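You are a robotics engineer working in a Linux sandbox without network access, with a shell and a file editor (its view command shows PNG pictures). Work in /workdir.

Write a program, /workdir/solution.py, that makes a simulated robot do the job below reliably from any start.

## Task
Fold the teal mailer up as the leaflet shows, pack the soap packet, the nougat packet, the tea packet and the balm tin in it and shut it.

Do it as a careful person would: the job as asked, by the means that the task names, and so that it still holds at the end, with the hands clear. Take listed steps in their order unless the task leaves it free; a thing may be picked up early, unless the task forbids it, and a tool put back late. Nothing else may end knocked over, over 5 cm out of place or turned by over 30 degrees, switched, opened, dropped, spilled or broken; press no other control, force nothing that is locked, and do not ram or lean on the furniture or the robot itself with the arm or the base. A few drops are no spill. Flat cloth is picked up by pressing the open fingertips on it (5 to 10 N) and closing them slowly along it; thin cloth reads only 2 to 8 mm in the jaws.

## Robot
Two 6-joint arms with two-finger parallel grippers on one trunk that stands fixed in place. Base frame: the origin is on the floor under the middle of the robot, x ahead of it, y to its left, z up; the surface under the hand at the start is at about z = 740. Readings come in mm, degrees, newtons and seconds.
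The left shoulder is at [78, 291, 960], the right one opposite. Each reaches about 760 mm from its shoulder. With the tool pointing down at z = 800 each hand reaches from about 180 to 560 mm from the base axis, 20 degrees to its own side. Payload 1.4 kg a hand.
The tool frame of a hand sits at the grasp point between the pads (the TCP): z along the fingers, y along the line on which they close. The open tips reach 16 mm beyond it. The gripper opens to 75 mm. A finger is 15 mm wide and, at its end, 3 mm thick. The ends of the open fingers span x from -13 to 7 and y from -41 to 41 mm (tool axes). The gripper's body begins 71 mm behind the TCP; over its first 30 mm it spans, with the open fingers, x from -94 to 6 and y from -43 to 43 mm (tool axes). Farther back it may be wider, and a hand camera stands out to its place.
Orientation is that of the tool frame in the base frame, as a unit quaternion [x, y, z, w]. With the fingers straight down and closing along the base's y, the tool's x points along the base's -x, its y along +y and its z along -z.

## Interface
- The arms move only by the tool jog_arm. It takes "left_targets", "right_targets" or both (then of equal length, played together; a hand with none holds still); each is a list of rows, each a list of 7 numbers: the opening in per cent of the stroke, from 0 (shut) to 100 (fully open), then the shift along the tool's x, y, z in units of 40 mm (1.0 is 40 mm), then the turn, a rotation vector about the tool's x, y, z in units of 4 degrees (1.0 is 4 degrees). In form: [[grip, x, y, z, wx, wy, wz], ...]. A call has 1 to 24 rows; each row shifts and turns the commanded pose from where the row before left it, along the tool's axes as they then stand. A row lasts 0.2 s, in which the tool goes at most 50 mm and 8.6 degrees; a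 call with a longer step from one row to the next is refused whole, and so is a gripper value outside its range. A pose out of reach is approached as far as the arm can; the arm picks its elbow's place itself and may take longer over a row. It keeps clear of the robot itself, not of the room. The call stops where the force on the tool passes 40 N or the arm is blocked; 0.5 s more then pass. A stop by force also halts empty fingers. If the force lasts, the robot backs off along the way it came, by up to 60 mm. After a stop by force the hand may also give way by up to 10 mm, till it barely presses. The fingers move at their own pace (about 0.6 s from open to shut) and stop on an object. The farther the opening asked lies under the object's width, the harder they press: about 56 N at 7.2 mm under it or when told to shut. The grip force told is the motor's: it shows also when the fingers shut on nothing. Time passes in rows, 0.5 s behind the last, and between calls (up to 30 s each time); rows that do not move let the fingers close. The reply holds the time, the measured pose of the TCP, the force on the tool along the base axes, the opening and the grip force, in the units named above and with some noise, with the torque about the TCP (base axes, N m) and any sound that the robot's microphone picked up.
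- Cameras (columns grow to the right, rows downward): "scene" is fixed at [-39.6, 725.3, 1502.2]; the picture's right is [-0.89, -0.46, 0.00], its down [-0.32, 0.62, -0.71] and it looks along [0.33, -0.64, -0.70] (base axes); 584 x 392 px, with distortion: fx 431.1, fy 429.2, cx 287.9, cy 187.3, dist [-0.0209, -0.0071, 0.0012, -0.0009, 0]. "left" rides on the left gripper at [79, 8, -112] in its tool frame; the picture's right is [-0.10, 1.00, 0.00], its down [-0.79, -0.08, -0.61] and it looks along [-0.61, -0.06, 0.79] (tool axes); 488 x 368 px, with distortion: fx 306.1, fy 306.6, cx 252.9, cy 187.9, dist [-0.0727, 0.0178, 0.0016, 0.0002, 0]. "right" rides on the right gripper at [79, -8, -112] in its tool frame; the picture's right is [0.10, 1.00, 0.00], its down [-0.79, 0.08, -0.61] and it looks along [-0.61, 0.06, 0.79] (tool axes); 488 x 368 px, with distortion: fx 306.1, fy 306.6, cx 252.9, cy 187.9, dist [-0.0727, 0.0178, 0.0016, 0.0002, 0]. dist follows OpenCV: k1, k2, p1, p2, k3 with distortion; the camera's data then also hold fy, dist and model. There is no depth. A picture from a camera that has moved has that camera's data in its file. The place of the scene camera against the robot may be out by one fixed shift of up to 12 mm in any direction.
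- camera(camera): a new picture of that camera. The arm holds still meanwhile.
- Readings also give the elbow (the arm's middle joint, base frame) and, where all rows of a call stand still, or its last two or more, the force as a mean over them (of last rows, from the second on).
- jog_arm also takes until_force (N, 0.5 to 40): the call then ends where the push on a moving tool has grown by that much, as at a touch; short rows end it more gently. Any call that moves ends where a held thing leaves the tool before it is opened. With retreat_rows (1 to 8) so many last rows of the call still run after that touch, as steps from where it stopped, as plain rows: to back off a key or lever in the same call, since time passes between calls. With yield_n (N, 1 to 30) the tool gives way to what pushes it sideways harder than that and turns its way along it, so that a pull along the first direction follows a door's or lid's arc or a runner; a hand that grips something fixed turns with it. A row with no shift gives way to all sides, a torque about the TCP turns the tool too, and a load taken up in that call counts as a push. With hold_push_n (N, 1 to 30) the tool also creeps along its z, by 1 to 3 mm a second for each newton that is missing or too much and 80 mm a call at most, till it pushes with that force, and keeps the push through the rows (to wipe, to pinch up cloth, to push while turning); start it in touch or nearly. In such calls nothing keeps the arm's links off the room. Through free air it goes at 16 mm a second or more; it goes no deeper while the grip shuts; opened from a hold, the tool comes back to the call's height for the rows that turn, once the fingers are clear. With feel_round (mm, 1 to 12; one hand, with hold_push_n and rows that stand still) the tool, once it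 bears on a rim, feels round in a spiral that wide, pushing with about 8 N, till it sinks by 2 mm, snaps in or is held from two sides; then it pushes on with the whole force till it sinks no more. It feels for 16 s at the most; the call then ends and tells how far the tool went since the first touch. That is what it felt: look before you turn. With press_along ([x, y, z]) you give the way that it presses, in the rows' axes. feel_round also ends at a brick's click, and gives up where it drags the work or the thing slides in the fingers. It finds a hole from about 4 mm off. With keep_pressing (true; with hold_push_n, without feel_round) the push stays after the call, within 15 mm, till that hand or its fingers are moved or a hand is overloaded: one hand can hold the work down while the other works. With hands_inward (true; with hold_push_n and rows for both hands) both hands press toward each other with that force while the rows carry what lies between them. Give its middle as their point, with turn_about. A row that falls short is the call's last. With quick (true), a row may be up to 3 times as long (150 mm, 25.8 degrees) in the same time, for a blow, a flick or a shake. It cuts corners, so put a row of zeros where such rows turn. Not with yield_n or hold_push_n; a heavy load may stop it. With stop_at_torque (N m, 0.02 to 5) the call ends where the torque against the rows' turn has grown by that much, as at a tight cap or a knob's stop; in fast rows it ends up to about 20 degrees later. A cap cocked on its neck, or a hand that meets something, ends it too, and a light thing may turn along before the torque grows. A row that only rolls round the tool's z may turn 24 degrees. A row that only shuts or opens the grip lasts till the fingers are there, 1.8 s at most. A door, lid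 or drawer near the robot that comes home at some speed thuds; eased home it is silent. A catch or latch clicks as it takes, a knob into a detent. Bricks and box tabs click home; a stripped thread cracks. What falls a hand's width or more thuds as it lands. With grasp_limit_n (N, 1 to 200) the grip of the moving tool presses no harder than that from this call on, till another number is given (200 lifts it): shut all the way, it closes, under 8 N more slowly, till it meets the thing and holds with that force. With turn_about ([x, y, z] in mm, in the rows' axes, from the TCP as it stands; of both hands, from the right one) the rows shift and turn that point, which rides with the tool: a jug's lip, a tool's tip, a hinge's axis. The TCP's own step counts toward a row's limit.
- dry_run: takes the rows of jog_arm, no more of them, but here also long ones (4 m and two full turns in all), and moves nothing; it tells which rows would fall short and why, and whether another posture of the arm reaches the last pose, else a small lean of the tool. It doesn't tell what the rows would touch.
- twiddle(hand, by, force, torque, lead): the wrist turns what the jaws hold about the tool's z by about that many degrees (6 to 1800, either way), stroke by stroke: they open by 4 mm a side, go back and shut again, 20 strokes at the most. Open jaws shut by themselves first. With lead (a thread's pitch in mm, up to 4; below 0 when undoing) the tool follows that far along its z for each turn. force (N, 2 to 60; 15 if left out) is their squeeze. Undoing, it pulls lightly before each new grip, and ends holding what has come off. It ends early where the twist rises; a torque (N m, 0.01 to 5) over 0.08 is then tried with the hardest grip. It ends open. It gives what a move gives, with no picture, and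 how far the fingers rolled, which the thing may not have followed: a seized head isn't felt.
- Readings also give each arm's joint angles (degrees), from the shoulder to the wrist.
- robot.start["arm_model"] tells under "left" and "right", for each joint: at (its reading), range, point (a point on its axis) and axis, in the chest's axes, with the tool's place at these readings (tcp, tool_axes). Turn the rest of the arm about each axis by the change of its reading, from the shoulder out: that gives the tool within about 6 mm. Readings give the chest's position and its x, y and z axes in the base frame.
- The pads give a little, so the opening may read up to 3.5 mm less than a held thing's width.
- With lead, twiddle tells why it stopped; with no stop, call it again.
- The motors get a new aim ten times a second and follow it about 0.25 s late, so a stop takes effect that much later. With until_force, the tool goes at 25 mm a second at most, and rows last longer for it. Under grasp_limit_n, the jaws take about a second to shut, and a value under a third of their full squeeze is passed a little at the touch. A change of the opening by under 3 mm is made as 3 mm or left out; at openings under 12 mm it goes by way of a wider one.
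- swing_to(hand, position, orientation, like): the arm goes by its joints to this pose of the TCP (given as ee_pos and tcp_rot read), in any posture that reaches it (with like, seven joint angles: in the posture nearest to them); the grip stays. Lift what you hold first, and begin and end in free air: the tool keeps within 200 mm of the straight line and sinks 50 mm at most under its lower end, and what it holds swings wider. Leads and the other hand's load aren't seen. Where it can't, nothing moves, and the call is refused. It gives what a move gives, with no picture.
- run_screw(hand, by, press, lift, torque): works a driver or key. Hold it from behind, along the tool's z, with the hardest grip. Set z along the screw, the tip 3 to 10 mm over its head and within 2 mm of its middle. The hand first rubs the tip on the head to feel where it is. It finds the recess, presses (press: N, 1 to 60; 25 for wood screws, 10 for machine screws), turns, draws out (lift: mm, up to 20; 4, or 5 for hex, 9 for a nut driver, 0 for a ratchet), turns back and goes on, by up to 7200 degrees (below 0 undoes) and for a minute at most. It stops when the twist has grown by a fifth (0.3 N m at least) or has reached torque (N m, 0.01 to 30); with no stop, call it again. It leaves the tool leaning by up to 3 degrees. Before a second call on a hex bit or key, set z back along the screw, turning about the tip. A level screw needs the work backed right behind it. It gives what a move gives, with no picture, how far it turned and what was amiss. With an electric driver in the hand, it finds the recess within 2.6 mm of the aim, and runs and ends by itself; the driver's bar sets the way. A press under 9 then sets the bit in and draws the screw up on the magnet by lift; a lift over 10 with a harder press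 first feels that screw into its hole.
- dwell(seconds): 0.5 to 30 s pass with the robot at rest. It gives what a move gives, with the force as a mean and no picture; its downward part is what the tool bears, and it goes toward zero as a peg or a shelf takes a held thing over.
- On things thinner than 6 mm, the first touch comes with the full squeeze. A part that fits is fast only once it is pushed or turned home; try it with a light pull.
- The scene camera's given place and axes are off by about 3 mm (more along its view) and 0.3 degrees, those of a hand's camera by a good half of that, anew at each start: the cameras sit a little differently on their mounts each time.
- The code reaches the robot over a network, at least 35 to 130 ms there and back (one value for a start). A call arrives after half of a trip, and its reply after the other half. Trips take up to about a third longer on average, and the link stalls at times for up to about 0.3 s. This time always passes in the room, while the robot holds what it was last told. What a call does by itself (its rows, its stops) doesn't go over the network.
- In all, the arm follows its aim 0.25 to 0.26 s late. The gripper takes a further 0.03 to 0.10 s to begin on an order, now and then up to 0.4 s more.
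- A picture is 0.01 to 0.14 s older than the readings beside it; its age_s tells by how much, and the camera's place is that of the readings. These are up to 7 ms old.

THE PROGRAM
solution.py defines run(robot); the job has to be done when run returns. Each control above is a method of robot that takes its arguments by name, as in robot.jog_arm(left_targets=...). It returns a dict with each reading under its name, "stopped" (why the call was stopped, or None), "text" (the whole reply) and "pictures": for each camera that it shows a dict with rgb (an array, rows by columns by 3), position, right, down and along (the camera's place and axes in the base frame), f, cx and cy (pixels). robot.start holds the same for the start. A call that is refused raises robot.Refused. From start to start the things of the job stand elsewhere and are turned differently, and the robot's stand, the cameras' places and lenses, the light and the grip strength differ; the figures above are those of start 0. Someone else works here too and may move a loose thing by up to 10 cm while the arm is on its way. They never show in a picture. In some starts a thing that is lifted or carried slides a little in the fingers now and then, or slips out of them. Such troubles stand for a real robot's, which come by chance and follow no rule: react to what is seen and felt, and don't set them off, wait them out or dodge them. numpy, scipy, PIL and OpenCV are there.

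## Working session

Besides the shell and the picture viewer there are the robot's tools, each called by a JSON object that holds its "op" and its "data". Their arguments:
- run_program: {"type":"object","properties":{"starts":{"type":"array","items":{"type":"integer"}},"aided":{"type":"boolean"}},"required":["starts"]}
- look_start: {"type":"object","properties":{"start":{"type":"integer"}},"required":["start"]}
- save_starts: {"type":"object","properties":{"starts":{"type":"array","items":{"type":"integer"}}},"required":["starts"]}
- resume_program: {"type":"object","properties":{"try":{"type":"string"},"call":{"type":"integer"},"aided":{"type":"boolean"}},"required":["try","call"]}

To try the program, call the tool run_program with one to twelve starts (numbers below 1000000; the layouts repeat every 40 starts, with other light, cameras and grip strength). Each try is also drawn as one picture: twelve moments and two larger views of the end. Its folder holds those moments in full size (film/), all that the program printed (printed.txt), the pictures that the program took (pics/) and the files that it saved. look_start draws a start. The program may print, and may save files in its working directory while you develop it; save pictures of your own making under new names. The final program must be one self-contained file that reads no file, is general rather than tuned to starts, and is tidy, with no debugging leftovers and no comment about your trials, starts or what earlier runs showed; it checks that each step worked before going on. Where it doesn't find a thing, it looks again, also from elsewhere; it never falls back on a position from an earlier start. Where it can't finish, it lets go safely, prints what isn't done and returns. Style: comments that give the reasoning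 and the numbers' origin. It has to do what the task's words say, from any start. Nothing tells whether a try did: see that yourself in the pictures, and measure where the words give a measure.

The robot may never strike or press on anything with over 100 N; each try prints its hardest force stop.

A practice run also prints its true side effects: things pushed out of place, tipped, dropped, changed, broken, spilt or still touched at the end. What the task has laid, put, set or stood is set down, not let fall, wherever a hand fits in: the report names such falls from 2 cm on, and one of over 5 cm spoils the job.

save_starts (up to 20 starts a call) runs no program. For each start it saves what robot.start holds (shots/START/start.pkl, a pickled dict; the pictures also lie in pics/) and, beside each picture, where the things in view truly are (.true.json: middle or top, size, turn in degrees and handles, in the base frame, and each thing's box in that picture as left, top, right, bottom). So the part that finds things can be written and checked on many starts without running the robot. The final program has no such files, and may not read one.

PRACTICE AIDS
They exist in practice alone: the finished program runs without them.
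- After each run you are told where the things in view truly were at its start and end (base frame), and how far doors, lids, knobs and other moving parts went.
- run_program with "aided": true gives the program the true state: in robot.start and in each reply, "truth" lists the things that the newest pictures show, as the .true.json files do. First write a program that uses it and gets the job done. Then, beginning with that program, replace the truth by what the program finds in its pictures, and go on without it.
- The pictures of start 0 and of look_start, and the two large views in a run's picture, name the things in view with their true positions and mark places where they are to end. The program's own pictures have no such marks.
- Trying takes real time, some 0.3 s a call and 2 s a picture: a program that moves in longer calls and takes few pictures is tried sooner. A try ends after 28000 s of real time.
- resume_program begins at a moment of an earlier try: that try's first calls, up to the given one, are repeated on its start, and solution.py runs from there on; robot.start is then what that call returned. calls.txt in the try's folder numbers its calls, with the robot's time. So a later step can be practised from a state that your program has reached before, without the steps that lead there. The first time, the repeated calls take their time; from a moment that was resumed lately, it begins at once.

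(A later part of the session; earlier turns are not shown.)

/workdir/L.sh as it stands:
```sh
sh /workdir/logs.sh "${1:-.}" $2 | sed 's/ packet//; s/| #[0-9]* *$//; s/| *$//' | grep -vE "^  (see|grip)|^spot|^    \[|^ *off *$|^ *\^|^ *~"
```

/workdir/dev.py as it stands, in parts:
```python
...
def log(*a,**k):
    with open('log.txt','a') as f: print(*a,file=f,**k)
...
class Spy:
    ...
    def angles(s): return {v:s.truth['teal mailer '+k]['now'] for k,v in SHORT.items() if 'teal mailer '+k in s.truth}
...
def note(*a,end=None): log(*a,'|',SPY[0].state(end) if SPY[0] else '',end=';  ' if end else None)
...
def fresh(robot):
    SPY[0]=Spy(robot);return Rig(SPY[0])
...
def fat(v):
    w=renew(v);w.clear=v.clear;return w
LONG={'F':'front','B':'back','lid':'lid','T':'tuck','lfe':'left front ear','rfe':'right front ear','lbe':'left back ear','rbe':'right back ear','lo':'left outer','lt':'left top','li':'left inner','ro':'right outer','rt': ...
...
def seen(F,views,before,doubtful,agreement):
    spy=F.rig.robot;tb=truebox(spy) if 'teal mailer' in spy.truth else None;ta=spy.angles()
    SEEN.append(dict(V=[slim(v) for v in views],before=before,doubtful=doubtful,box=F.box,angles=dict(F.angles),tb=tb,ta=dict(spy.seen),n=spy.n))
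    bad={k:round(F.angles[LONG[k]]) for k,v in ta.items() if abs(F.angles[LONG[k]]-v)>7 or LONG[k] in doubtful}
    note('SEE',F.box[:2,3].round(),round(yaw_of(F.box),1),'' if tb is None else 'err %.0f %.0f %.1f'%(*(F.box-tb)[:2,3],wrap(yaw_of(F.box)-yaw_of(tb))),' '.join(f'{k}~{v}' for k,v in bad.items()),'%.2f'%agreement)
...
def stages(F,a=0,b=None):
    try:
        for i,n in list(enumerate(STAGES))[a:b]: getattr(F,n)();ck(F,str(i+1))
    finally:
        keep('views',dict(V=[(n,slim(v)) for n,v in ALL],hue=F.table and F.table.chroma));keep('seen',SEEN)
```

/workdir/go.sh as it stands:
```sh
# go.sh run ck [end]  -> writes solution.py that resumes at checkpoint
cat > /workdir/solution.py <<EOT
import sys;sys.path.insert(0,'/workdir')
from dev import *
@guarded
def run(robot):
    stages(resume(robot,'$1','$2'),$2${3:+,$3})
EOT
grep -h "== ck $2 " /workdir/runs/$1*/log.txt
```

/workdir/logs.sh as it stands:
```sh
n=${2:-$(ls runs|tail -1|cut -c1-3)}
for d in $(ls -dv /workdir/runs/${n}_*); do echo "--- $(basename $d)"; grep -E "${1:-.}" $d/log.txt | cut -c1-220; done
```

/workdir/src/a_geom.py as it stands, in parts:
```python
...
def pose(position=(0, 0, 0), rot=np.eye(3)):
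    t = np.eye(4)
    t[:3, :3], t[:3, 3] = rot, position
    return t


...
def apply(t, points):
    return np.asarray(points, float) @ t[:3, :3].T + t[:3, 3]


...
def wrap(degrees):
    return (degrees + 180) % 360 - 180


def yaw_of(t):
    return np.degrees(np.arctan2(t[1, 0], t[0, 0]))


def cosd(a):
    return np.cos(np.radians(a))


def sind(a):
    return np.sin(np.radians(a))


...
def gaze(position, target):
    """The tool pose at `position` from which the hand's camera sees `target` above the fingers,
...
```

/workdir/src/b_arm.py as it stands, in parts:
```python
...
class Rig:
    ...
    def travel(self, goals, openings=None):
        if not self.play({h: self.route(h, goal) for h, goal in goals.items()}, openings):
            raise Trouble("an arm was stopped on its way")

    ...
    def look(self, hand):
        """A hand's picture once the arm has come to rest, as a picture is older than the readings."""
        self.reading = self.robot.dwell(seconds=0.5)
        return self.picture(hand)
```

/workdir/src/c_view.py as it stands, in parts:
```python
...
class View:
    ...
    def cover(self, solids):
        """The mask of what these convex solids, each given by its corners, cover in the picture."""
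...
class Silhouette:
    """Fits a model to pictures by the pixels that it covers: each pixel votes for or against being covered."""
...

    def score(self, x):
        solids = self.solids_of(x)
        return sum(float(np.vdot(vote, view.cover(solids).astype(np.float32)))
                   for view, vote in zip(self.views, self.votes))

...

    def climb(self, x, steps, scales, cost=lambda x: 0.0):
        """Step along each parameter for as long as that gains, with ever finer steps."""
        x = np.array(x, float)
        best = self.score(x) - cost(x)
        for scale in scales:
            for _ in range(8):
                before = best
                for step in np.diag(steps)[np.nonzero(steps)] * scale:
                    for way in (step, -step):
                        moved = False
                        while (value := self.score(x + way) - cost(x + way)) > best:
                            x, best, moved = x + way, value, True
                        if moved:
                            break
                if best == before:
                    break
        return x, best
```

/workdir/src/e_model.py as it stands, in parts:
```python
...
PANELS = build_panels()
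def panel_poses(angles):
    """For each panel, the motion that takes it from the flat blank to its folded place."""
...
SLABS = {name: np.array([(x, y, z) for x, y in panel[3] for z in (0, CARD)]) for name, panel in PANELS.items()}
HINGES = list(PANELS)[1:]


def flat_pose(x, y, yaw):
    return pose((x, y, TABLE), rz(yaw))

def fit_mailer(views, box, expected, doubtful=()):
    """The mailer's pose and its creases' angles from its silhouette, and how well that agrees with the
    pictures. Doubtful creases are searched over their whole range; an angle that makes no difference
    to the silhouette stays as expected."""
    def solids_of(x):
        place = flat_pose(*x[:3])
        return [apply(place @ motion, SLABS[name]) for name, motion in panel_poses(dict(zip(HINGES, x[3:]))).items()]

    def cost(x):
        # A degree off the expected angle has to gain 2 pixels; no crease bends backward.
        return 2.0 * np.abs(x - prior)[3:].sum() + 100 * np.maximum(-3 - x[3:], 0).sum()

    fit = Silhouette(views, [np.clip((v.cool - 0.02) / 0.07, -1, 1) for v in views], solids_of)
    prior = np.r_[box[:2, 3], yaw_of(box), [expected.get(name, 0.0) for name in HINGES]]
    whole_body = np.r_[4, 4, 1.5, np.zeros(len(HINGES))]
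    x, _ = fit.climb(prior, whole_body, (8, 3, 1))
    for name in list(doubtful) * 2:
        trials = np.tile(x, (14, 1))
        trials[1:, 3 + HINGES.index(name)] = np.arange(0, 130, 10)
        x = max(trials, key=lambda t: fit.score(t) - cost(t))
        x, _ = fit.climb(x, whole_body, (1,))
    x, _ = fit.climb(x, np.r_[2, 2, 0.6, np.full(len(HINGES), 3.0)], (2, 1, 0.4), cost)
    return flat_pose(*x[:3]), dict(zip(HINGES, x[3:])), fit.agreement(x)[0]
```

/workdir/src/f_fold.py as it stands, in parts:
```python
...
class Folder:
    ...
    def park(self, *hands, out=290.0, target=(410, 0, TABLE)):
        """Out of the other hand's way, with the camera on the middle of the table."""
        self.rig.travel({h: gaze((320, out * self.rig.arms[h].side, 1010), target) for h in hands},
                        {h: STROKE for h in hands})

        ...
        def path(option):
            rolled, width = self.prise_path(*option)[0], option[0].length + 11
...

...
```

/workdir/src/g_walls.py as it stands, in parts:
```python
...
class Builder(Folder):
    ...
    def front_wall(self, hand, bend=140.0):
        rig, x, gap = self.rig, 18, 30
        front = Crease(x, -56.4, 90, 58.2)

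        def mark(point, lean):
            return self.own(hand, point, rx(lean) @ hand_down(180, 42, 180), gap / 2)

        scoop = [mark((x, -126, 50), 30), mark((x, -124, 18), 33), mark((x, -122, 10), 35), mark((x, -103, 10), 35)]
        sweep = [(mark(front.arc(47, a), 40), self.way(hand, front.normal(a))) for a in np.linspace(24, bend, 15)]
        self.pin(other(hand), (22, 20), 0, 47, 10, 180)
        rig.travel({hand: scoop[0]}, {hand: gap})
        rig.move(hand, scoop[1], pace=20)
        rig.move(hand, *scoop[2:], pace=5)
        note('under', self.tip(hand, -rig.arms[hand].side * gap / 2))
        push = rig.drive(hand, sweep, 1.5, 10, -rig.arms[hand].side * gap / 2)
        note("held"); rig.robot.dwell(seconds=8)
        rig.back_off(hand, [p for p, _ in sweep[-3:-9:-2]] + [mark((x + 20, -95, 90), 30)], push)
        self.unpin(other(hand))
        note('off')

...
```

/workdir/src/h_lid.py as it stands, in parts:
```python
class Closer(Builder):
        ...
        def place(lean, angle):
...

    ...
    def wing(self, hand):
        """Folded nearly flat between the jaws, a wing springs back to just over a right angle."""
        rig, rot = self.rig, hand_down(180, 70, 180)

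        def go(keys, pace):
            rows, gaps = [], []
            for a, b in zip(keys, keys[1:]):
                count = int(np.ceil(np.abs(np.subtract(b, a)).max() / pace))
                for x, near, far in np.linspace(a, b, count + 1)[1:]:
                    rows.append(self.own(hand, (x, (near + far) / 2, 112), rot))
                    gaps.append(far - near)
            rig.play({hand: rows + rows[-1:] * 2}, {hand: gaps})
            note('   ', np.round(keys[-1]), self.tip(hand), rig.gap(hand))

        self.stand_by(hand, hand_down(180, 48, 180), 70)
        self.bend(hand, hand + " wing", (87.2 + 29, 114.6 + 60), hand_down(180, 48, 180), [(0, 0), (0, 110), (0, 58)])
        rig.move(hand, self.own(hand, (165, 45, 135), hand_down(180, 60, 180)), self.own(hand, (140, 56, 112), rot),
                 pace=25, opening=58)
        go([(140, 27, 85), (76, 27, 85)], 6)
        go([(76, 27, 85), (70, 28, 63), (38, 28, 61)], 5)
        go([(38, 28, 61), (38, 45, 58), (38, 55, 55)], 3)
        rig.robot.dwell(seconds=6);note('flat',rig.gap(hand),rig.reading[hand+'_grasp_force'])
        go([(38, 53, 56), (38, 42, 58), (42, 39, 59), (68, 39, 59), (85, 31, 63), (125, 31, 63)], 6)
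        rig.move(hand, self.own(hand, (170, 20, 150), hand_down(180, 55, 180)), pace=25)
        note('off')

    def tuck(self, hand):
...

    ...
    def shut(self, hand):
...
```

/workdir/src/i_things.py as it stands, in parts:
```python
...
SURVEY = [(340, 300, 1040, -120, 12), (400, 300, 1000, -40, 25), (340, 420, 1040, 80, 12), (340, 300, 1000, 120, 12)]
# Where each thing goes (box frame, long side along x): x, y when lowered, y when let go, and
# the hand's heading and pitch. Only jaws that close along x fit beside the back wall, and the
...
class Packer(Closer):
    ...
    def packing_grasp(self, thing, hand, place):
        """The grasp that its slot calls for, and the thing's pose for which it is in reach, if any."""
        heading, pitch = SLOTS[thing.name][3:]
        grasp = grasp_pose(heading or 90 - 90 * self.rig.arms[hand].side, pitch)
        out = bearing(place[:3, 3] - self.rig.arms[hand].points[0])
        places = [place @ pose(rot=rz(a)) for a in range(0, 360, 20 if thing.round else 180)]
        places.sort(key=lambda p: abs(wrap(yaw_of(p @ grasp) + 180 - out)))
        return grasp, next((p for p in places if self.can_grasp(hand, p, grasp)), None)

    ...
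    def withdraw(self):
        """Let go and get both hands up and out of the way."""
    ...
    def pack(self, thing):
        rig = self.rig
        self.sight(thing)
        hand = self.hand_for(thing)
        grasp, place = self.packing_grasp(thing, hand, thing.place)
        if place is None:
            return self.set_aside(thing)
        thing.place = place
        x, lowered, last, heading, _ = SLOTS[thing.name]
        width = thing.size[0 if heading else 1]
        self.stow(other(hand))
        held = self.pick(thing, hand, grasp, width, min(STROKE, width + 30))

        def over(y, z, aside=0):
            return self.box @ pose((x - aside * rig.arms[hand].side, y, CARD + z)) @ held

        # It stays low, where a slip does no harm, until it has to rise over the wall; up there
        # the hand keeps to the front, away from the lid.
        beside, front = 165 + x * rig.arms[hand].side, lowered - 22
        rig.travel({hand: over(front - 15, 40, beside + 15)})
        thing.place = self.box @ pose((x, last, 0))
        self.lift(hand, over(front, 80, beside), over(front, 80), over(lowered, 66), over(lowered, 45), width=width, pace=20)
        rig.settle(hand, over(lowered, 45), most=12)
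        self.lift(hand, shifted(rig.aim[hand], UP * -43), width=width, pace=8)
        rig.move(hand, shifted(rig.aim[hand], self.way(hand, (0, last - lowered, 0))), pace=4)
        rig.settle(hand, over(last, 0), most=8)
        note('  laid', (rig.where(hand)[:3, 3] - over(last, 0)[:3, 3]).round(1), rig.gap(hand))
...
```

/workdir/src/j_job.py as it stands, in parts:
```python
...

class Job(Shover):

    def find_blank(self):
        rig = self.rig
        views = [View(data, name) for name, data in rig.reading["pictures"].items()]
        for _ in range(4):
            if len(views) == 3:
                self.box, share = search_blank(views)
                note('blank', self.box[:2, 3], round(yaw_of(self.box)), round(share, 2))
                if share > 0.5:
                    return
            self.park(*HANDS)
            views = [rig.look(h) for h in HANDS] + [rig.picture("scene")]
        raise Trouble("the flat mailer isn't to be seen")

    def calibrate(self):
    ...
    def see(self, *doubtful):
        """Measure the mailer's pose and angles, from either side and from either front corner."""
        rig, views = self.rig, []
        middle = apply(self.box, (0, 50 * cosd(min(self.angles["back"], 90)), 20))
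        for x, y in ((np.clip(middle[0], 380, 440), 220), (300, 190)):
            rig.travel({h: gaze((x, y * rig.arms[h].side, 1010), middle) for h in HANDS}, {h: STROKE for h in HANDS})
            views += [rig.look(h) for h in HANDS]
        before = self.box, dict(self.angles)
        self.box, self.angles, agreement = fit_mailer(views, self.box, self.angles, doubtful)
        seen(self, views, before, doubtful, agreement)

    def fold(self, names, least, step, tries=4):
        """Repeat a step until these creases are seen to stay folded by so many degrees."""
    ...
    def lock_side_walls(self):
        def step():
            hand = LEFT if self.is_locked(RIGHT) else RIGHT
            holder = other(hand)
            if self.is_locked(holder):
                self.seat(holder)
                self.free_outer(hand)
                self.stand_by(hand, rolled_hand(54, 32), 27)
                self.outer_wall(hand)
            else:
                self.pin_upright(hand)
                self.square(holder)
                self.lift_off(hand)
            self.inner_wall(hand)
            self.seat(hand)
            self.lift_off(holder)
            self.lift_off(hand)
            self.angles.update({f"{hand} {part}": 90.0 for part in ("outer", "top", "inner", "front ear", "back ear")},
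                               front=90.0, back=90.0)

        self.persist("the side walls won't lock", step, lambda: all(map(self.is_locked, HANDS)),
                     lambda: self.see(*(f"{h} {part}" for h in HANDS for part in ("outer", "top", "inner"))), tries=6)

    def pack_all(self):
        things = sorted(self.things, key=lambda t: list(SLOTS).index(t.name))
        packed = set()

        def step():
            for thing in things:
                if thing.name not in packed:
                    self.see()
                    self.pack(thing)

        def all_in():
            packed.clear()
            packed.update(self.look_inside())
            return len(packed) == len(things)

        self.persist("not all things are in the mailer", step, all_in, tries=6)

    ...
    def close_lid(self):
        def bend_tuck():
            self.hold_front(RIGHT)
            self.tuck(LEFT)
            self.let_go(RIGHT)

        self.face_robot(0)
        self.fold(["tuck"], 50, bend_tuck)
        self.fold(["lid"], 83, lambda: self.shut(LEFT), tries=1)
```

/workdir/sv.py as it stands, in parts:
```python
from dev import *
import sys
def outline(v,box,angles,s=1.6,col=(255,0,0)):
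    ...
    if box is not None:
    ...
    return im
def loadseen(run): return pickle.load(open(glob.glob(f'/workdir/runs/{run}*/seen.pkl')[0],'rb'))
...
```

View /workdir/v/m.png

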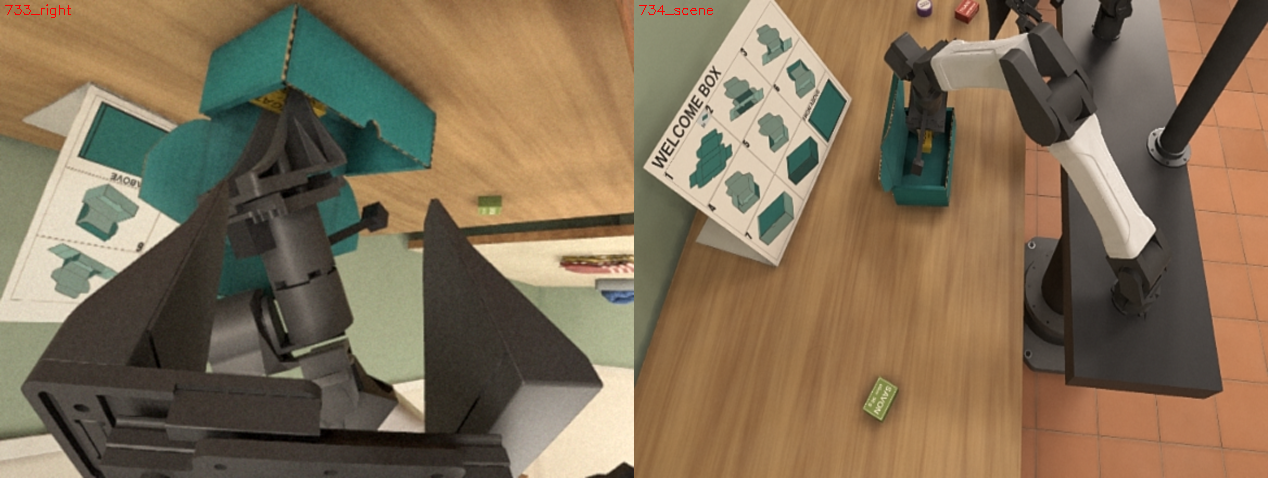

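```bash
cd /workdir; python - <<'EOF'
p='src/i_things.py';s=open(p).read()
a=s.index("# Where each thing goes");b=s.index("ASIDE =")
s=s[:a]+'''# Where each thing goes (box frame, long side along x): x, y when lowered, y when let go, the thing's
# tilt, and the hand's heading and pitch. Either tilt or pitch keeps the wrist's motor, which sticks
# out by 90 mm, off the standing lid. The front row leaves 17 mm for the tuck.
SLOTS = {"nougat packet": (36, 27, 35, 28, 0, 18), "soap packet": (-36, 22, 30, 0, 90, 46),
         "balm tin": (-40, -17, -15, 0, 90, 28), "tea packet": (36, -12, -10, 0, 90, 28)}
'''+s[b:]
s=s.replace("SLOTS[thing.name][3:]","SLOTS[thing.name][4:]")
s=s.replace("x, lowered, last, heading, _ = SLOTS[thing.name]","x, lowered, last, tilt, heading, _ = SLOTS[thing.name]")
s=s.replace('''            return self.box @ pose((x - aside * rig.arms[hand].side, y, CARD + z)) @ held''','''            return self.box @ pose((x - aside * rig.arms[hand].side, y, CARD + z + width / 2 * sind(tilt)), rx(tilt)) @ held''')
s=s.replace("beside, front = 165 + x * rig.arms[hand].side, lowered - 22","beside, front = 165 + x * rig.arms[hand].side, lowered - 22")
open(p,'w').write(s)
p='src/e_model.py';s=open(p).read()
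s=s.replace('def fit_mailer(views, box, expected, doubtful=()):','def fit_mailer(views, box, expected, doubtful=(), fixed=()):')
s=s.replace("np.full(len(HINGES), 3.0)]","[3.0 * (name not in fixed) for name in HINGES]]")
open(p,'w').write(s)
p='src/j_job.py';s=open(p).read()
s=s.replace("fit_mailer(views, self.box, self.angles, doubtful)","fit_mailer(views, self.box, self.angles, doubtful, self.fixed)")
s=s.replace('''class Job(Shover):
''','''class Job(Shover):

    fixed = ()      # the creases that can't move any more
''')
s=s.replace('''for part in ("outer", "top", "inner"))), tries=6)
''','''for part in ("outer", "top", "inner"))), tries=6)
''')
s=s.replace('''    def pack_all(self):
''','''    def pack_all(self):
        self.fixed = [name for name in HINGES if name.split()[-1] not in ("lid", "tuck", "wing")]
        self.angles.update(dict.fromkeys(self.fixed, 89.5))
''')
open(p,'w').write(s)
EOF
python - <<'EOF'
from sv import *
S=loadseen('090');rows=[]
for i in (3,5):
    e=S[i];rows.append(np.hstack([outline(v,e['box'],e['angles'],1.3)[:380] for v in e['V'][1:3]]))
cv2.imwrite('v/m.png',np.vstack(rows)[...,::-1])
EOF
sh go.sh 090_start7 10 13
```

```text
== ck 10 at call 644 t=1096
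```

{"op": "resume_program", "data": {"try": "090_start7", "call": 644, "aided": true}}

```text
start 7: the program ran to its end; ended at 1602 s after 300 calls; force stops 0; side effects: none; picture: runs/093_start7/film.png
truly, at the start (base frame, mm): teal mailer middle [501.0, 51.0, 741.0], turned 84.0 degrees; soap packet middle [486.0, 477.0, 751.0], turned 68.0 degrees; teal mailer inside top [497.0, 51.0, 743.0], turned 84.0 degrees; nougat packet middle [561.0, 369.0, 750.0], turned 100.0 degrees; tea packet middle [422.0, -259.0, 751.0], turned -77.0 degrees; balm tin middle [296.0, -128.0, 751.0], turned 29.0 degrees; teal mailer left lid wing middle [320.0, -38.0, 741.0], turned to 0.0 degrees (shut 90.0, open 0.0); teal mailer left back ear middle [404.0, -59.0, 741.0], turned to 0.0 degrees (shut 90.0, open 0.0); teal mailer tuck flap middle [253.0, 79.0, 741.0], turned to -0.0 degrees (shut 90.0, open 0.0); teal mailer lid middle [333.0, 70.0, 741.0], turned to -0.0 degrees (shut 90.0, open 0.0); teal mailer back wall middle [416.0, 60.0, 741.0], turned to -0.0 degrees (shut 90.0, open 0.0); teal mailer left outer wall middle [487.0, -76.0, 741.0], turned to -0.0 degrees (shut 90.0, open 0.0); teal mailer left wall top middle [483.0, -108.0, 741.0], turned to 0.0 degrees (shut 90.0, open 0.0); teal mailer left inner wall middle [480.0, -140.0, 741.0], turned to 0.0 degrees (shut 90.0, open 0.0); teal mailer right lid wing middle [344.0, 178.0, 741.0], turned to 0.0 degrees (shut 90.0, open 0.0); teal mailer right back ear middle [431.0, 179.0, 741.0], turned to 0.0 degrees (shut 90.0, open 0.0)
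truly, at the end (base frame, mm): teal mailer right wall top middle [474.0, -88.0, 799.0], turned to 93.3 degrees (shut 90.0, open 0.0); teal mailer left wall top middle [479.0, 102.0, 799.0], turned to 92.9 degrees (shut 90.0, open 0.0); teal mailer right lid wing middle [474.0, -75.0, 779.0], turned to 103.3 degrees (shut 90.0, open 0.0); teal mailer right outer wall middle [474.0, -91.0, 771.0], turned to 89.5 degrees (shut 90.0, open 0.0); teal mailer right inner wall middle [474.0, -84.0, 771.0], turned to 86.0 degrees (shut 90.0, open 0.0); teal mailer left lid wing middle [478.0, 90.0, 779.0], turned to 102.2 degrees (shut 90.0, open 0.0); teal mailer left outer wall middle [479.0, 106.0, 771.0], turned to 89.5 degrees (shut 90.0, open 0.0); teal mailer left inner wall middle [479.0, 98.0, 771.0], turned to 86.4 degrees (shut 90.0, open 0.0); teal mailer tuck flap middle [423.0, 8.0, 774.0], turned to 90.9 degrees (shut 90.0, open 0.0); teal mailer front wall middle [420.0, 8.0, 770.0], turned to 89.1 degrees (shut 90.0, open 0.0); teal mailer lid middle [477.0, 7.0, 800.0], turned to 88.6 degrees (shut 90.0, open 0.0); teal mailer back wall middle [532.0, 6.0, 771.0], turned to 91.3 degrees (shut 90.0, open 0.0)
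truly, parts that move: teal mailer left lid wing turns from 90 (shut) to 0 (open) degrees: 0 at the start, -0.7 to 172 on the way, 102.2 at the end; teal mailer left back ear turns from 90 (shut) to 0 (open) degrees: 0 at the start, 0 to 89.5 on the way, 89.5 at the end; teal mailer tuck flap turns from 90 (shut) to 0 (open) degrees: -0 at the start, -0 to 116 on the way, 90.9 at the end; teal mailer lid turns from 90 (shut) to 0 (open) degrees: -0 at the start, -7.7 to 89 on the way, 88.6 at the end; teal mailer back wall turns from 90 (shut) to 0 (open) degrees: -0 at the start, -0 to 91.3 on the way, 91.3 at the end; teal mailer left outer wall turns from 90 (shut) to 0 (open) degrees: -0 at the start, -0 to 89.5 on the way, 89.5 at the end; teal mailer left wall top turns from 90 (shut) to 0 (open) degrees: 0 at the start, 0 to 93 on the way, 92.9 at the end; teal mailer left inner wall turns from 90 (shut) to 0 (open) degrees: 0 at the start, 0 to 86.4 on the way, 86.4 at the end
```

```bash
cd /workdir; sh L.sh | grep -v "^    "
```

```text
--- 093_start7
inside {'soap': 0, 'nougat packet': 0, 'tea packet': 0, 'balm tin': 0} | #648 F=89 B=89 T=16 lfe=90 lo=90 lt=93 li=86 rt=94 x=454 y=7 yaw=-90
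SEE [443.  -2.] -91.4 err -11 -9 -1.4  0.89 | #658 ro=90 ri=86
  laid [ 0.5 -0.   0.5] 29.4 
SEE [444.  -3.] -90.8 err -12 -10 -1.4  0.79 | #689 x=456
  laid [ 0.5 -0.6  0.8] 58.0 | #711 x=461
SEE [450.  -3.] -91.9 err -12 -9 -1.7  0.71 
  laid [ 0.6  0.8 -0.3] 44.7 
SEE [450.  -4.] -91.3 err -12 -11 -1.1  0.64 
  laid [ 0.3  0.  -0.2] 59.5 
inside {'soap': 1517, 'nougat packet': 1662, 'tea packet': 1261, 'balm tin': 576} 
== ck 11 at call 790 t=1319
front 2.5 [-43.9 -58.4  39.3] | #795 x=465
gripped 2.1 
bent [ 72.5  28.  121.8] [ 77.3  31.2 120.2] | #802 rw=108
off | #805 rw=58
flat 8.3 30.7 
SEE [454.  -3.] -91.6 err -12 -10 -1.6 T~22 rw~103 0.55 
front 2.7 [ 42.5 -59.   35.4] | #830 x=469
gripped 2.1 
bent [-79.2  31.8 123.1] [-77.3  31.2 120.2] | #837 lw=110
off | #840 lw=59
flat 9.0 31.5 
SEE [457.  -3.] -91.3 err -12 -10 -1.3 T~21 lw~106 0.56 
== ck 12 at call 860 t=1464
front 2.5 [ 44.1 -56.9  37. ] | #865 x=473
gripped 2.1 | #868 lid=-3 T=16
bent [-48.4  52.3 171.5] [-48.   54.6 170. ] | #870 B=86 lid=-8 T=95
off | #873 B=89 lid=-1 T=56
SEE [461.  -5.] -91.9 err -13 -11 -1.4 T~132 rw~110 0.52 
rim [ 95.4 -10.   48.4] [ 0.4  0.7 25.5] 
   #917 stopped: stopped in row 2 (left hand): the held thing left the tool; the commanded pose is now the measured one
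   #922 stopped: stopped in row 2 (left hand): the held thing left the tool; the commanded pose is now the measured one
   #929 stopped: stopped in row 1 (left hand): the held thing left the tool; the commanded pose is now the measured one
pressed [-0.3  0.9 10.6] [  9.1 -39.1  60.4] | #933 lid=89 T=91 x=476 yaw=-92
done | #934 B=91
SEE [463.  -4.] -92.6 err -14 -11 -1.3 T~132 0.82 
== ck 13 at call 944 t=1602
wall 711
```

View /workdir/v/m.png

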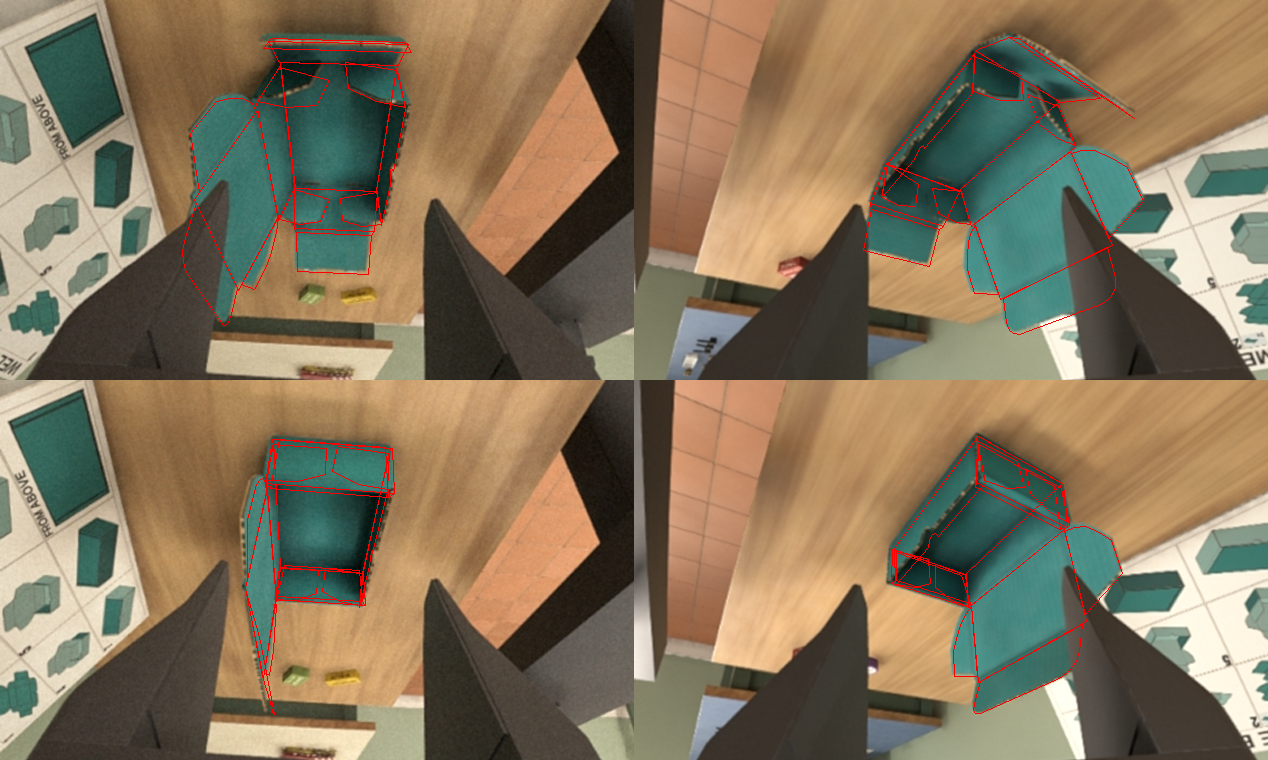

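```bash
cd /workdir; git add -A src dev.py *.sh >/dev/null 2>&1; git commit -qm "pipeline runs through on one start"; python - <<'EOF'
from sv import *
S=loadseen('093');e=S[-2];print(e['doubtful'],e['before'][1]['tuck'])
a=dict(e['angles'],tuck=56)
ims=[outline(v,e['box'],a,1.3)[:400] for v in e['V']]
cv2.imwrite('v/m.png',np.vstack([np.hstack(ims[:2]),np.hstack(ims[2:])])[...,::-1])
V=[fat(v) for v in e['V']]
for t in range(0,140,12):
    sol=[apply(e['box']@m,SLABS[n]) for n,m in panel_poses(dict(a,tuck=t)).items()]
    print(t,[round(float((np.clip((v.cool-.02)/.07,-1,1)*v.clear*v.cover(sol)).sum())) for v in V])
EOF
sed -n 1,58p src/c_view.py
```

```text
('tuck',) 58
0 [5949, 6874, 7311, 7290]
12 [6151, 7173, 7359, 7364]
24 [6616, 7755, 7475, 7540]
36 [6909, 7780, 7650, 7856]
48 [7061, 7965, 8015, 8298]
60 [7039, 7900, 8568, 8684]
72 [6945, 7812, 8610, 8624]
84 [6901, 7730, 8571, 8594]
96 [6905, 7724, 8581, 8606]
108 [6961, 7782, 8624, 8683]
120 [7022, 7857, 8717, 8741]
132 [7026, 7861, 8764, 8785]
# ----------------------------------------------------------------- pictures

# A map of the table: a cell every 4 mm, rows along the robot's x, columns along its y.
CELL = 4.0
GROUND = np.stack(np.meshgrid(np.arange(0, 900, CELL), np.arange(-760, 760, CELL), [TABLE], indexing="ij"), -1)[:, :, 0]


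class View:
    """A picture with its camera's model."""

    def __init__(self, data, name):
        self.name = name
        self.rgb = np.asarray(data["rgb"])
        axes = np.array([data["right"], data["down"], data["along"]], float).T
        self.place = pose(data["position"], Rotation.from_matrix(axes).as_matrix())
        self.focal = np.array([data["f"], data.get("fy", data["f"])], float)
        self.centre = np.array([data["cx"], data["cy"]], float)
        self.dist = np.array(data.get("dist", np.zeros(5)), float)
        r, g, b = cv2.split(cv2.GaussianBlur(self.rgb.astype(np.float32), (0, 0), 0.7))
        # Teal has much less red than green and blue, wood much more, and the grey robot
        # lies between; the 30 keeps the grain of dark pixels from counting as colour.
        self.cool = ((g + b) / 2 - r) / (r + g + b + 30)
        self.teal = self.cool > 0.07
        self.warm = (self.cool < -0.08) & (r > 70)
        # Log ratios of red and blue to green don't change with brightness, and a cast only shifts them.
        self.chroma, self.bright = np.log(np.dstack([r + 4, b + 4]) / (g + 4)[..., None]), np.maximum(r, g)
        self.clear = np.ones(r.shape, np.uint8)

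    def hide(self, tool, gap):
        """Mark what the camera's own gripper covers: two pyramids of fingers on the body."""
        sections = (((-8, 7), 3, TIP), ((-50, 7), 20, -25), ((-94, 8), 30, -62))
        parts = [[(x, side * (gap / 2 + y), z) for xs, thick, z in sections for x in xs for y in (0, thick)]
                 for side in (-1, 1)]
        parts.append([(x, y, z) for x in (-96, 8) for y in (-46, 46) for z in (-68, -90)])
        self.clear = cv2.erode(1 - self.cover([apply(tool, corners) for corners in parts]), np.ones((9, 9)))

    def project(self, points, place=None):
        place = self.place if place is None else place
        local = (np.asarray(points, float) - place[:3, 3]) @ place[:3, :3]
        depth = np.maximum(local[..., 2], 1e-3)
        x, y = local[..., 0] / depth, local[..., 1] / depth
        k1, k2, p1, p2, k3 = self.dist
        r2 = np.minimum(x * x + y * y, 1.5)     # beyond the picture the polynomial folds back
        radial = 1 + r2 * (k1 + r2 * (k2 + r2 * k3))
        flat = np.stack([x * radial + 2 * p1 * x * y + p2 * (r2 + 2 * x * x),
                         y * radial + p1 * (r2 + 2 * y * y) + 2 * p2 * x * y], -1)
        return np.clip(flat * self.focal + self.centre, -1e4, 1e4)

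    def on_level(self, pixels, z):
        """Where the rays through these pixels meet the level plane at height z."""
        matrix = np.array([[self.focal[0], 0, self.centre[0]], [0, self.focal[1], self.centre[1]], [0, 0, 1]])
        flat = cv2.undistortPoints(np.asarray(pixels, float).reshape(-1, 1, 2), matrix, self.dist).reshape(-1, 2)
        rays = np.c_[flat, np.ones(len(flat))] @ self.place[:3, :3].T
        return self.place[:3, 3] + rays * ((z - self.place[2, 3]) / rays[:, 2])[:, None]

    @staticmethod
    def sample(image, pixels):
        pixels = np.asarray(pixels, np.float32)bash: git: command not found
```

View /workdir/v/m.png

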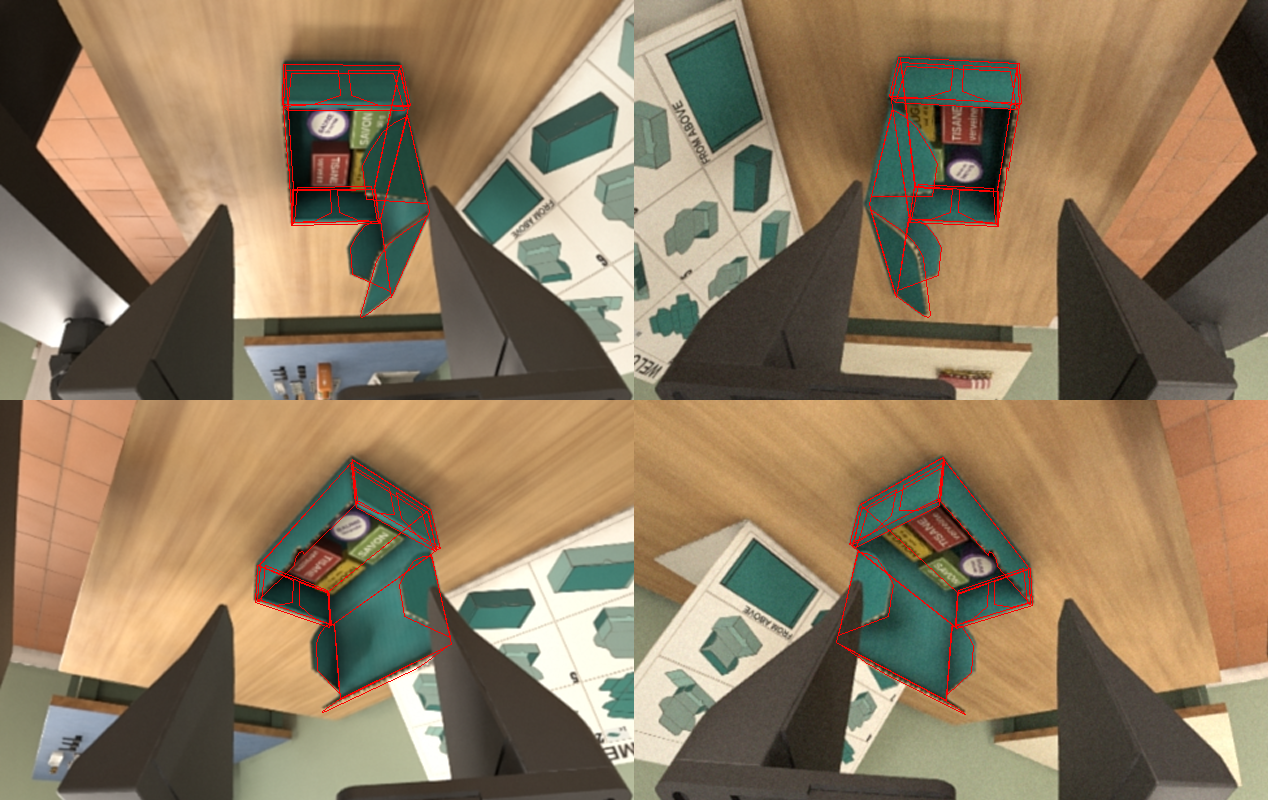

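```bash
cd /workdir; mkdir -p bak; cp -r src bak/src_093; python - <<'EOF'
p='src/c_view.py';s=open(p).read()
a=s.index("    def score(self, x):");b=s.index("    def climb(")
s=s[:a]+'''    def covers(self, x):
        solids = self.solids_of(x)
        return [view.cover(solids) for view in self.views]

    def score(self, x):
        return sum(cv2.sumElems(cv2.copyTo(vote, cover))[0] for vote, cover in zip(self.votes, self.covers(x)))

    def agreement(self, x):
        """The mean vote of the covered pixels, and their number."""
        count = sum(int((cover & view.clear).sum()) for view, cover in zip(self.views, self.covers(x)))
        return self.score(x) / max(count, 1), count

'''+s[b:]
open(p,'w').write(s)
p='src/e_model.py';s=open(p).read()
s=s.replace('''def fit_mailer(''','''class Sheets(Silhouette):
    """Card is teal on its faces but brown on its cut edges, so only the face toward a camera counts."""

    def covers(self, x):
        slabs = self.solids_of(x)
        return [view.cover([s[int((view.place[:3, 3] - s[0]) @ (s[1] - s[0]) > 0)::2] for s in slabs])
                for view in self.views]


def fit_mailer(''').replace("fit = Silhouette(views, [np.clip((v.cool","fit = Sheets(views, [np.clip((v.cool")
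open(p,'w').write(s)
p='dev.py';s=open(p).read()
s=s.replace("doubtful=doubtful,box=F.box,","doubtful=doubtful,fixed=F.fixed,box=F.box,")
open(p,'w').write(s)
EOF
cat > ev.py <<'EOF'
from sv import *
from multiprocessing import Pool
def one(a):
    tag,e,sub=a;V=[fat(v) for v in e['V']];V=[V[i] for i in sub] if len(V)==4 else V;t=time.time()
    fixed=e.get('fixed',[n for n in HINGES if n.split()[-1] not in("lid","tuck","wing")] if tag.startswith('093') else ())
    box,ang,ag=fit_mailer(V,*e['before'],e['doubtful'],fixed);tb=e['tb']
    bad=' '.join(f'{k}={v:.0f}~{ang[LONG[k]]:.0f}' for k,v in e['ta'].items() if k in LONG and(abs(ang[LONG[k]]-v)>7 or LONG[k] in e['doubtful']))
    return f"{tag} err %.1f %.1f %.1f "%(*(box-tb)[:2,3],wrap(yaw_of(box)-yaw_of(tb)))+bad+' %.2f t%.1f'%(ag,time.time()-t)
if __name__=='__main__':
    sub=[int(c) for c in sys.argv[1]];J=[]
    for r in sys.argv[2:]: J+=[(f'{r}.{i}',e,sub) for i,e in enumerate(loadseen(r))]
    cv2.setNumThreads(1)
    with Pool(os.cpu_count()) as p:
        for l in p.map(one,J): print(l)
EOF
nproc; OMP_NUM_THREADS=1 python ev.py 0123 090 093
```

```text
2
090.0 err -12.7 -11.3 -1.5 lfe=79~78 lbe=75~83 0.94 t0.8
090.1 err -13.0 -10.2 -1.2 rfe=77~78 lbe=75~86 rbe=73~81 0.93 t0.6
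090.2 err -13.4 -10.2 -1.4 lbe=75~84 rbe=73~87 ro=39~40 0.91 t0.5
090.3 err -13.0 -11.4 -1.4 lbe=75~87 rbe=73~91 lo=39~40 0.88 t0.4
090.4 err -11.0 -10.3 -0.4 lbe=74~88 li=20~29 ri=94~90 ro=90~97 rt=85~90 lo=12~7 lt=-0~1 0.94 t0.6
090.5 err -13.0 -10.5 -0.8 li=87~90 ri=86~90 ro=90~97 rt=94~90 lo=90~96 lt=93~90 0.94 t0.7
090.6 err -11.4 -9.3 -0.8 lo=90~98 T=15~23 0.95 t0.4
090.7 err -12.2 -9.7 -1.1 lo=90~98 0.84 t0.3
090.8 err -10.0 -8.9 -1.5 lo=90~98 0.74 t0.3
090.9 err -11.2 -10.5 -0.9 ro=90~98 0.67 t0.3
093.0 err -11.0 -10.1 -1.0  0.92 t0.2
093.1 err -11.4 -9.0 -1.4  0.82 t0.1
093.2 err -11.5 -9.5 -1.4  0.73 t0.2
093.3 err -11.5 -10.3 -1.4  0.66 t0.1
093.4 err -12.0 -10.1 -1.1 rw=102~99 0.56 t0.2
093.5 err -12.5 -10.3 -1.3 lw=102~106 0.58 t0.2
093.6 err -12.8 -10.4 -1.4 T=56~60 0.53 t0.2
093.7 err -13.6 -9.7 -1.8 T=91~132 rw=102~110 lid=89~138 0.85 t0.2
```

```bash
cd /workdir; cat src/ia_shove.py | sed -n 95,141p; python - <<'EOF'
p='src/e_model.py';s=open(p).read()
s=s.replace('''        # A degree off the expected angle has to gain 2 pixels; no crease bends backward.
        return 2.0 * np.abs(x - prior)[3:].sum() + 100 * np.maximum(-3 - x[3:], 0).sum()
''','''        # A degree off the expected angle has to gain 2 pixels.
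        return 2.0 * np.abs(x - prior)[3:].sum() + 100 * np.abs(x[3:] - x[3:].clip(-3, FARTHEST)).sum()
''')
s=s.replace('''HINGES = list(PANELS)[1:]
''','''HINGES = list(PANELS)[1:]
# The walls and the lid meet other panels at a right angle; the flaps can fold farther.
FARTHEST = [91 if name.split()[-1] in ("front", "back", "outer", "lid") else 130 for name in HINGES]
''')
open(p,'w').write(s)
p='src/i_things.py';s=open(p).read()
s=s.replace('''                        break
        self.park(*HANDS)

    def pack(''','''                        break
        for hand in HANDS * 2:
            with suppress(Trouble):
                self.park(hand)

    def pack(''')
open(p,'w').write(s)
p='src/j_job.py';s=open(p).read()
s=s.replace('''        rig, views = self.rig, []
        middle = apply(self.box, (0, 50 * cosd(min(self.angles["back"], 90)), 20))
        for x, y in ((np.clip(middle[0], 380, 440), 220), (300, 190)):
            rig.travel({h: gaze((x, y * rig.arms[h].side, 1010), middle) for h in HANDS}, {h: STROKE for h in HANDS})
            views += [rig.look(h) for h in HANDS]
''','''        rig, views = self.rig, []
        middle = apply(self.box, (0, 50 * cosd(min(self.angles["back"], 90)), 20))
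        for x, y in ((np.clip(middle[0], 380, 440), 220), (300, 190)):
            try:
                rig.travel({h: gaze((x, y * rig.arms[h].side, 1010), middle) for h in HANDS}, {h: STROKE for h in HANDS})
            except Trouble as trouble:
                note('TROUBLE see', trouble)
                self.withdraw()
            views += [rig.look(h) for h in HANDS]
''')
s=s.replace('''lambda: self.shut(LEFT), tries=1)''','''lambda: self.shut(LEFT))''')
open(p,'w').write(s)
for p in ('src/g_walls.py','src/h_lid.py'):
    s=open(p).read()
    s=s.replace('note("held"); rig.robot.dwell','note("held")\n        rig.robot.dwell').replace("rig.robot.dwell(seconds=6);note(","rig.robot.dwell(seconds=6)\n        note(")
    open(p,'w').write(s)
EOF
cat > full.sh <<'EOF'
cat > /workdir/solution.py <<EOT
import sys;sys.path.insert(0,'/workdir')
from dev import *
@guarded
def run(robot):
    stages(Job(fresh(robot)),0${1:+,$1})
EOT
EOF
cat > S.py <<'EOF'
"""condensed batch summary"""
import sys,glob,re,os
n=sys.argv[1] if len(sys.argv)>1 else sorted(os.listdir('/workdir/runs'))[-1][:3]
for d in sorted(glob.glob(f'/workdir/runs/{n}_*'),key=lambda d:int(d.split('start')[-1])):
    L=open(d+'/log.txt').read().split('\n');out=[];see=0;st={}
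    for l in L:
        if '|' in l: st.update(re.findall(r'(\w+)=(-?\d+)',l.split('|')[-1]))
        if l.startswith(('SEE','shove','aside')): see+=1
        m=re.match(r'== ck (\w+) at call (\d+) t=(\d+)',l)
        if m: out.append(f'[{m[1]}:{see}]');see=0;t=m[3]
        elif l.startswith('TROUBLE'): out.append('!'+l[8:60].split('|')[0].strip()+';')
        elif 'limit at' in l: out.append('FORCE'+l.split()[0])
        elif 'blocked' in l: out.append('BLOCK'+l.split()[0])
        elif 'out of reach' in l: out.append('REACH'+l.split()[0])
        elif re.match(r'(dev\.)?\w*(Trouble|Error)',l): out.append('END '+l[:90])
        elif l.startswith('wall'): out.append(l)
    print(d.split('_')[-1],' '.join(out),'| lid=%s T=%s'%(st.get('lid'),st.get('T')))
EOF
sh full.sh
```

```text
        pushes = [3.0 * unit(way) - 6.0 * UP for way in np.gradient(points, axis=0)]
        for hand in sorted(HANDS, key=lambda h: np.linalg.norm(points.mean(0) - self.rig.arms[h].points[0])):
            out = bearing(points.mean(0) - self.rig.arms[hand].points[0])
            for lean, aside in product((0, 15, 30, 42, -15), (0, 70, -70, 105, -105)):
                rot = hand_down(out + aside, lean, out)
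                poses = [pose(p - rot @ (0, 0, TIP), rot) for p in points]
                checked = [poses[0], poses[len(poses) // 2], poses[-1]]
                if (self.is_free(hand, [shifted(poses[0], UP * 60), *checked, shifted(poses[-1], UP * 60)])
                        and self.rig.ease(hand, poses[::3], pushes[::3]) > 2):
                    return hand, poses, pushes
        return None

    def shove(self):
        rig = self.rig
        for shove in self.plan_shoves()[:25]:
            if path := self.shove_path(shove):
                break
        else:
            raise Trouble("no fingertip can get at the blank's rim")
        hand, poses, pushes = path
        centre, heading, _ = slide(*self.blank_state(), shove, 1.0)
        note('shove', hand, shove, 'expect', as_points(centre - heading * as_complex(CENTROID)).round(), round(np.degrees(np.angle(heading))))
        self.stow(other(hand))
        rig.travel({hand: shifted(poses[0], UP * 60)}, {hand: 0})
        rig.move(hand, shifted(poses[0], UP * 14), pace=25)
        rig.settle(hand, shifted(poses[0], UP * 14), most=12)
        self.press(hand, shifted(rig.aim[hand], UP * -14), 6)
        rig.play({hand: poses + poses[-1:] * 2}, pushes={hand: pushes})
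        note('   lag', (rig.where(hand)[:3, 3] - poses[-1][:3, 3]).round())
        rig.back_off(hand, [shifted(poses[-1], UP * 60)], pushes[-1], pace=10)
        self.box = flat_pose(*as_points(centre - heading * as_complex(CENTROID)), np.degrees(np.angle(heading)))

    def see_blank(self):
        """Find the flat blank anew from both sides."""
        self.park(*HANDS, out=220)
        views = [self.rig.look(h) for h in HANDS]
        self.box, _, agreement = fit_mailer(views, search_blank(views)[0], {})
        note('blank', self.box[:2, 3].round(), round(yaw_of(self.box)), round(agreement, 2))
        if agreement < 0.7:
            self.find_blank()

    def line_up(self):
        def in_place():
            self.see_blank()
            return self.misplaced(*self.blank_state(), slack=1.7) == 0

        self.persist("the blank won't be pushed into place", self.shove, in_place, tries=16)
```

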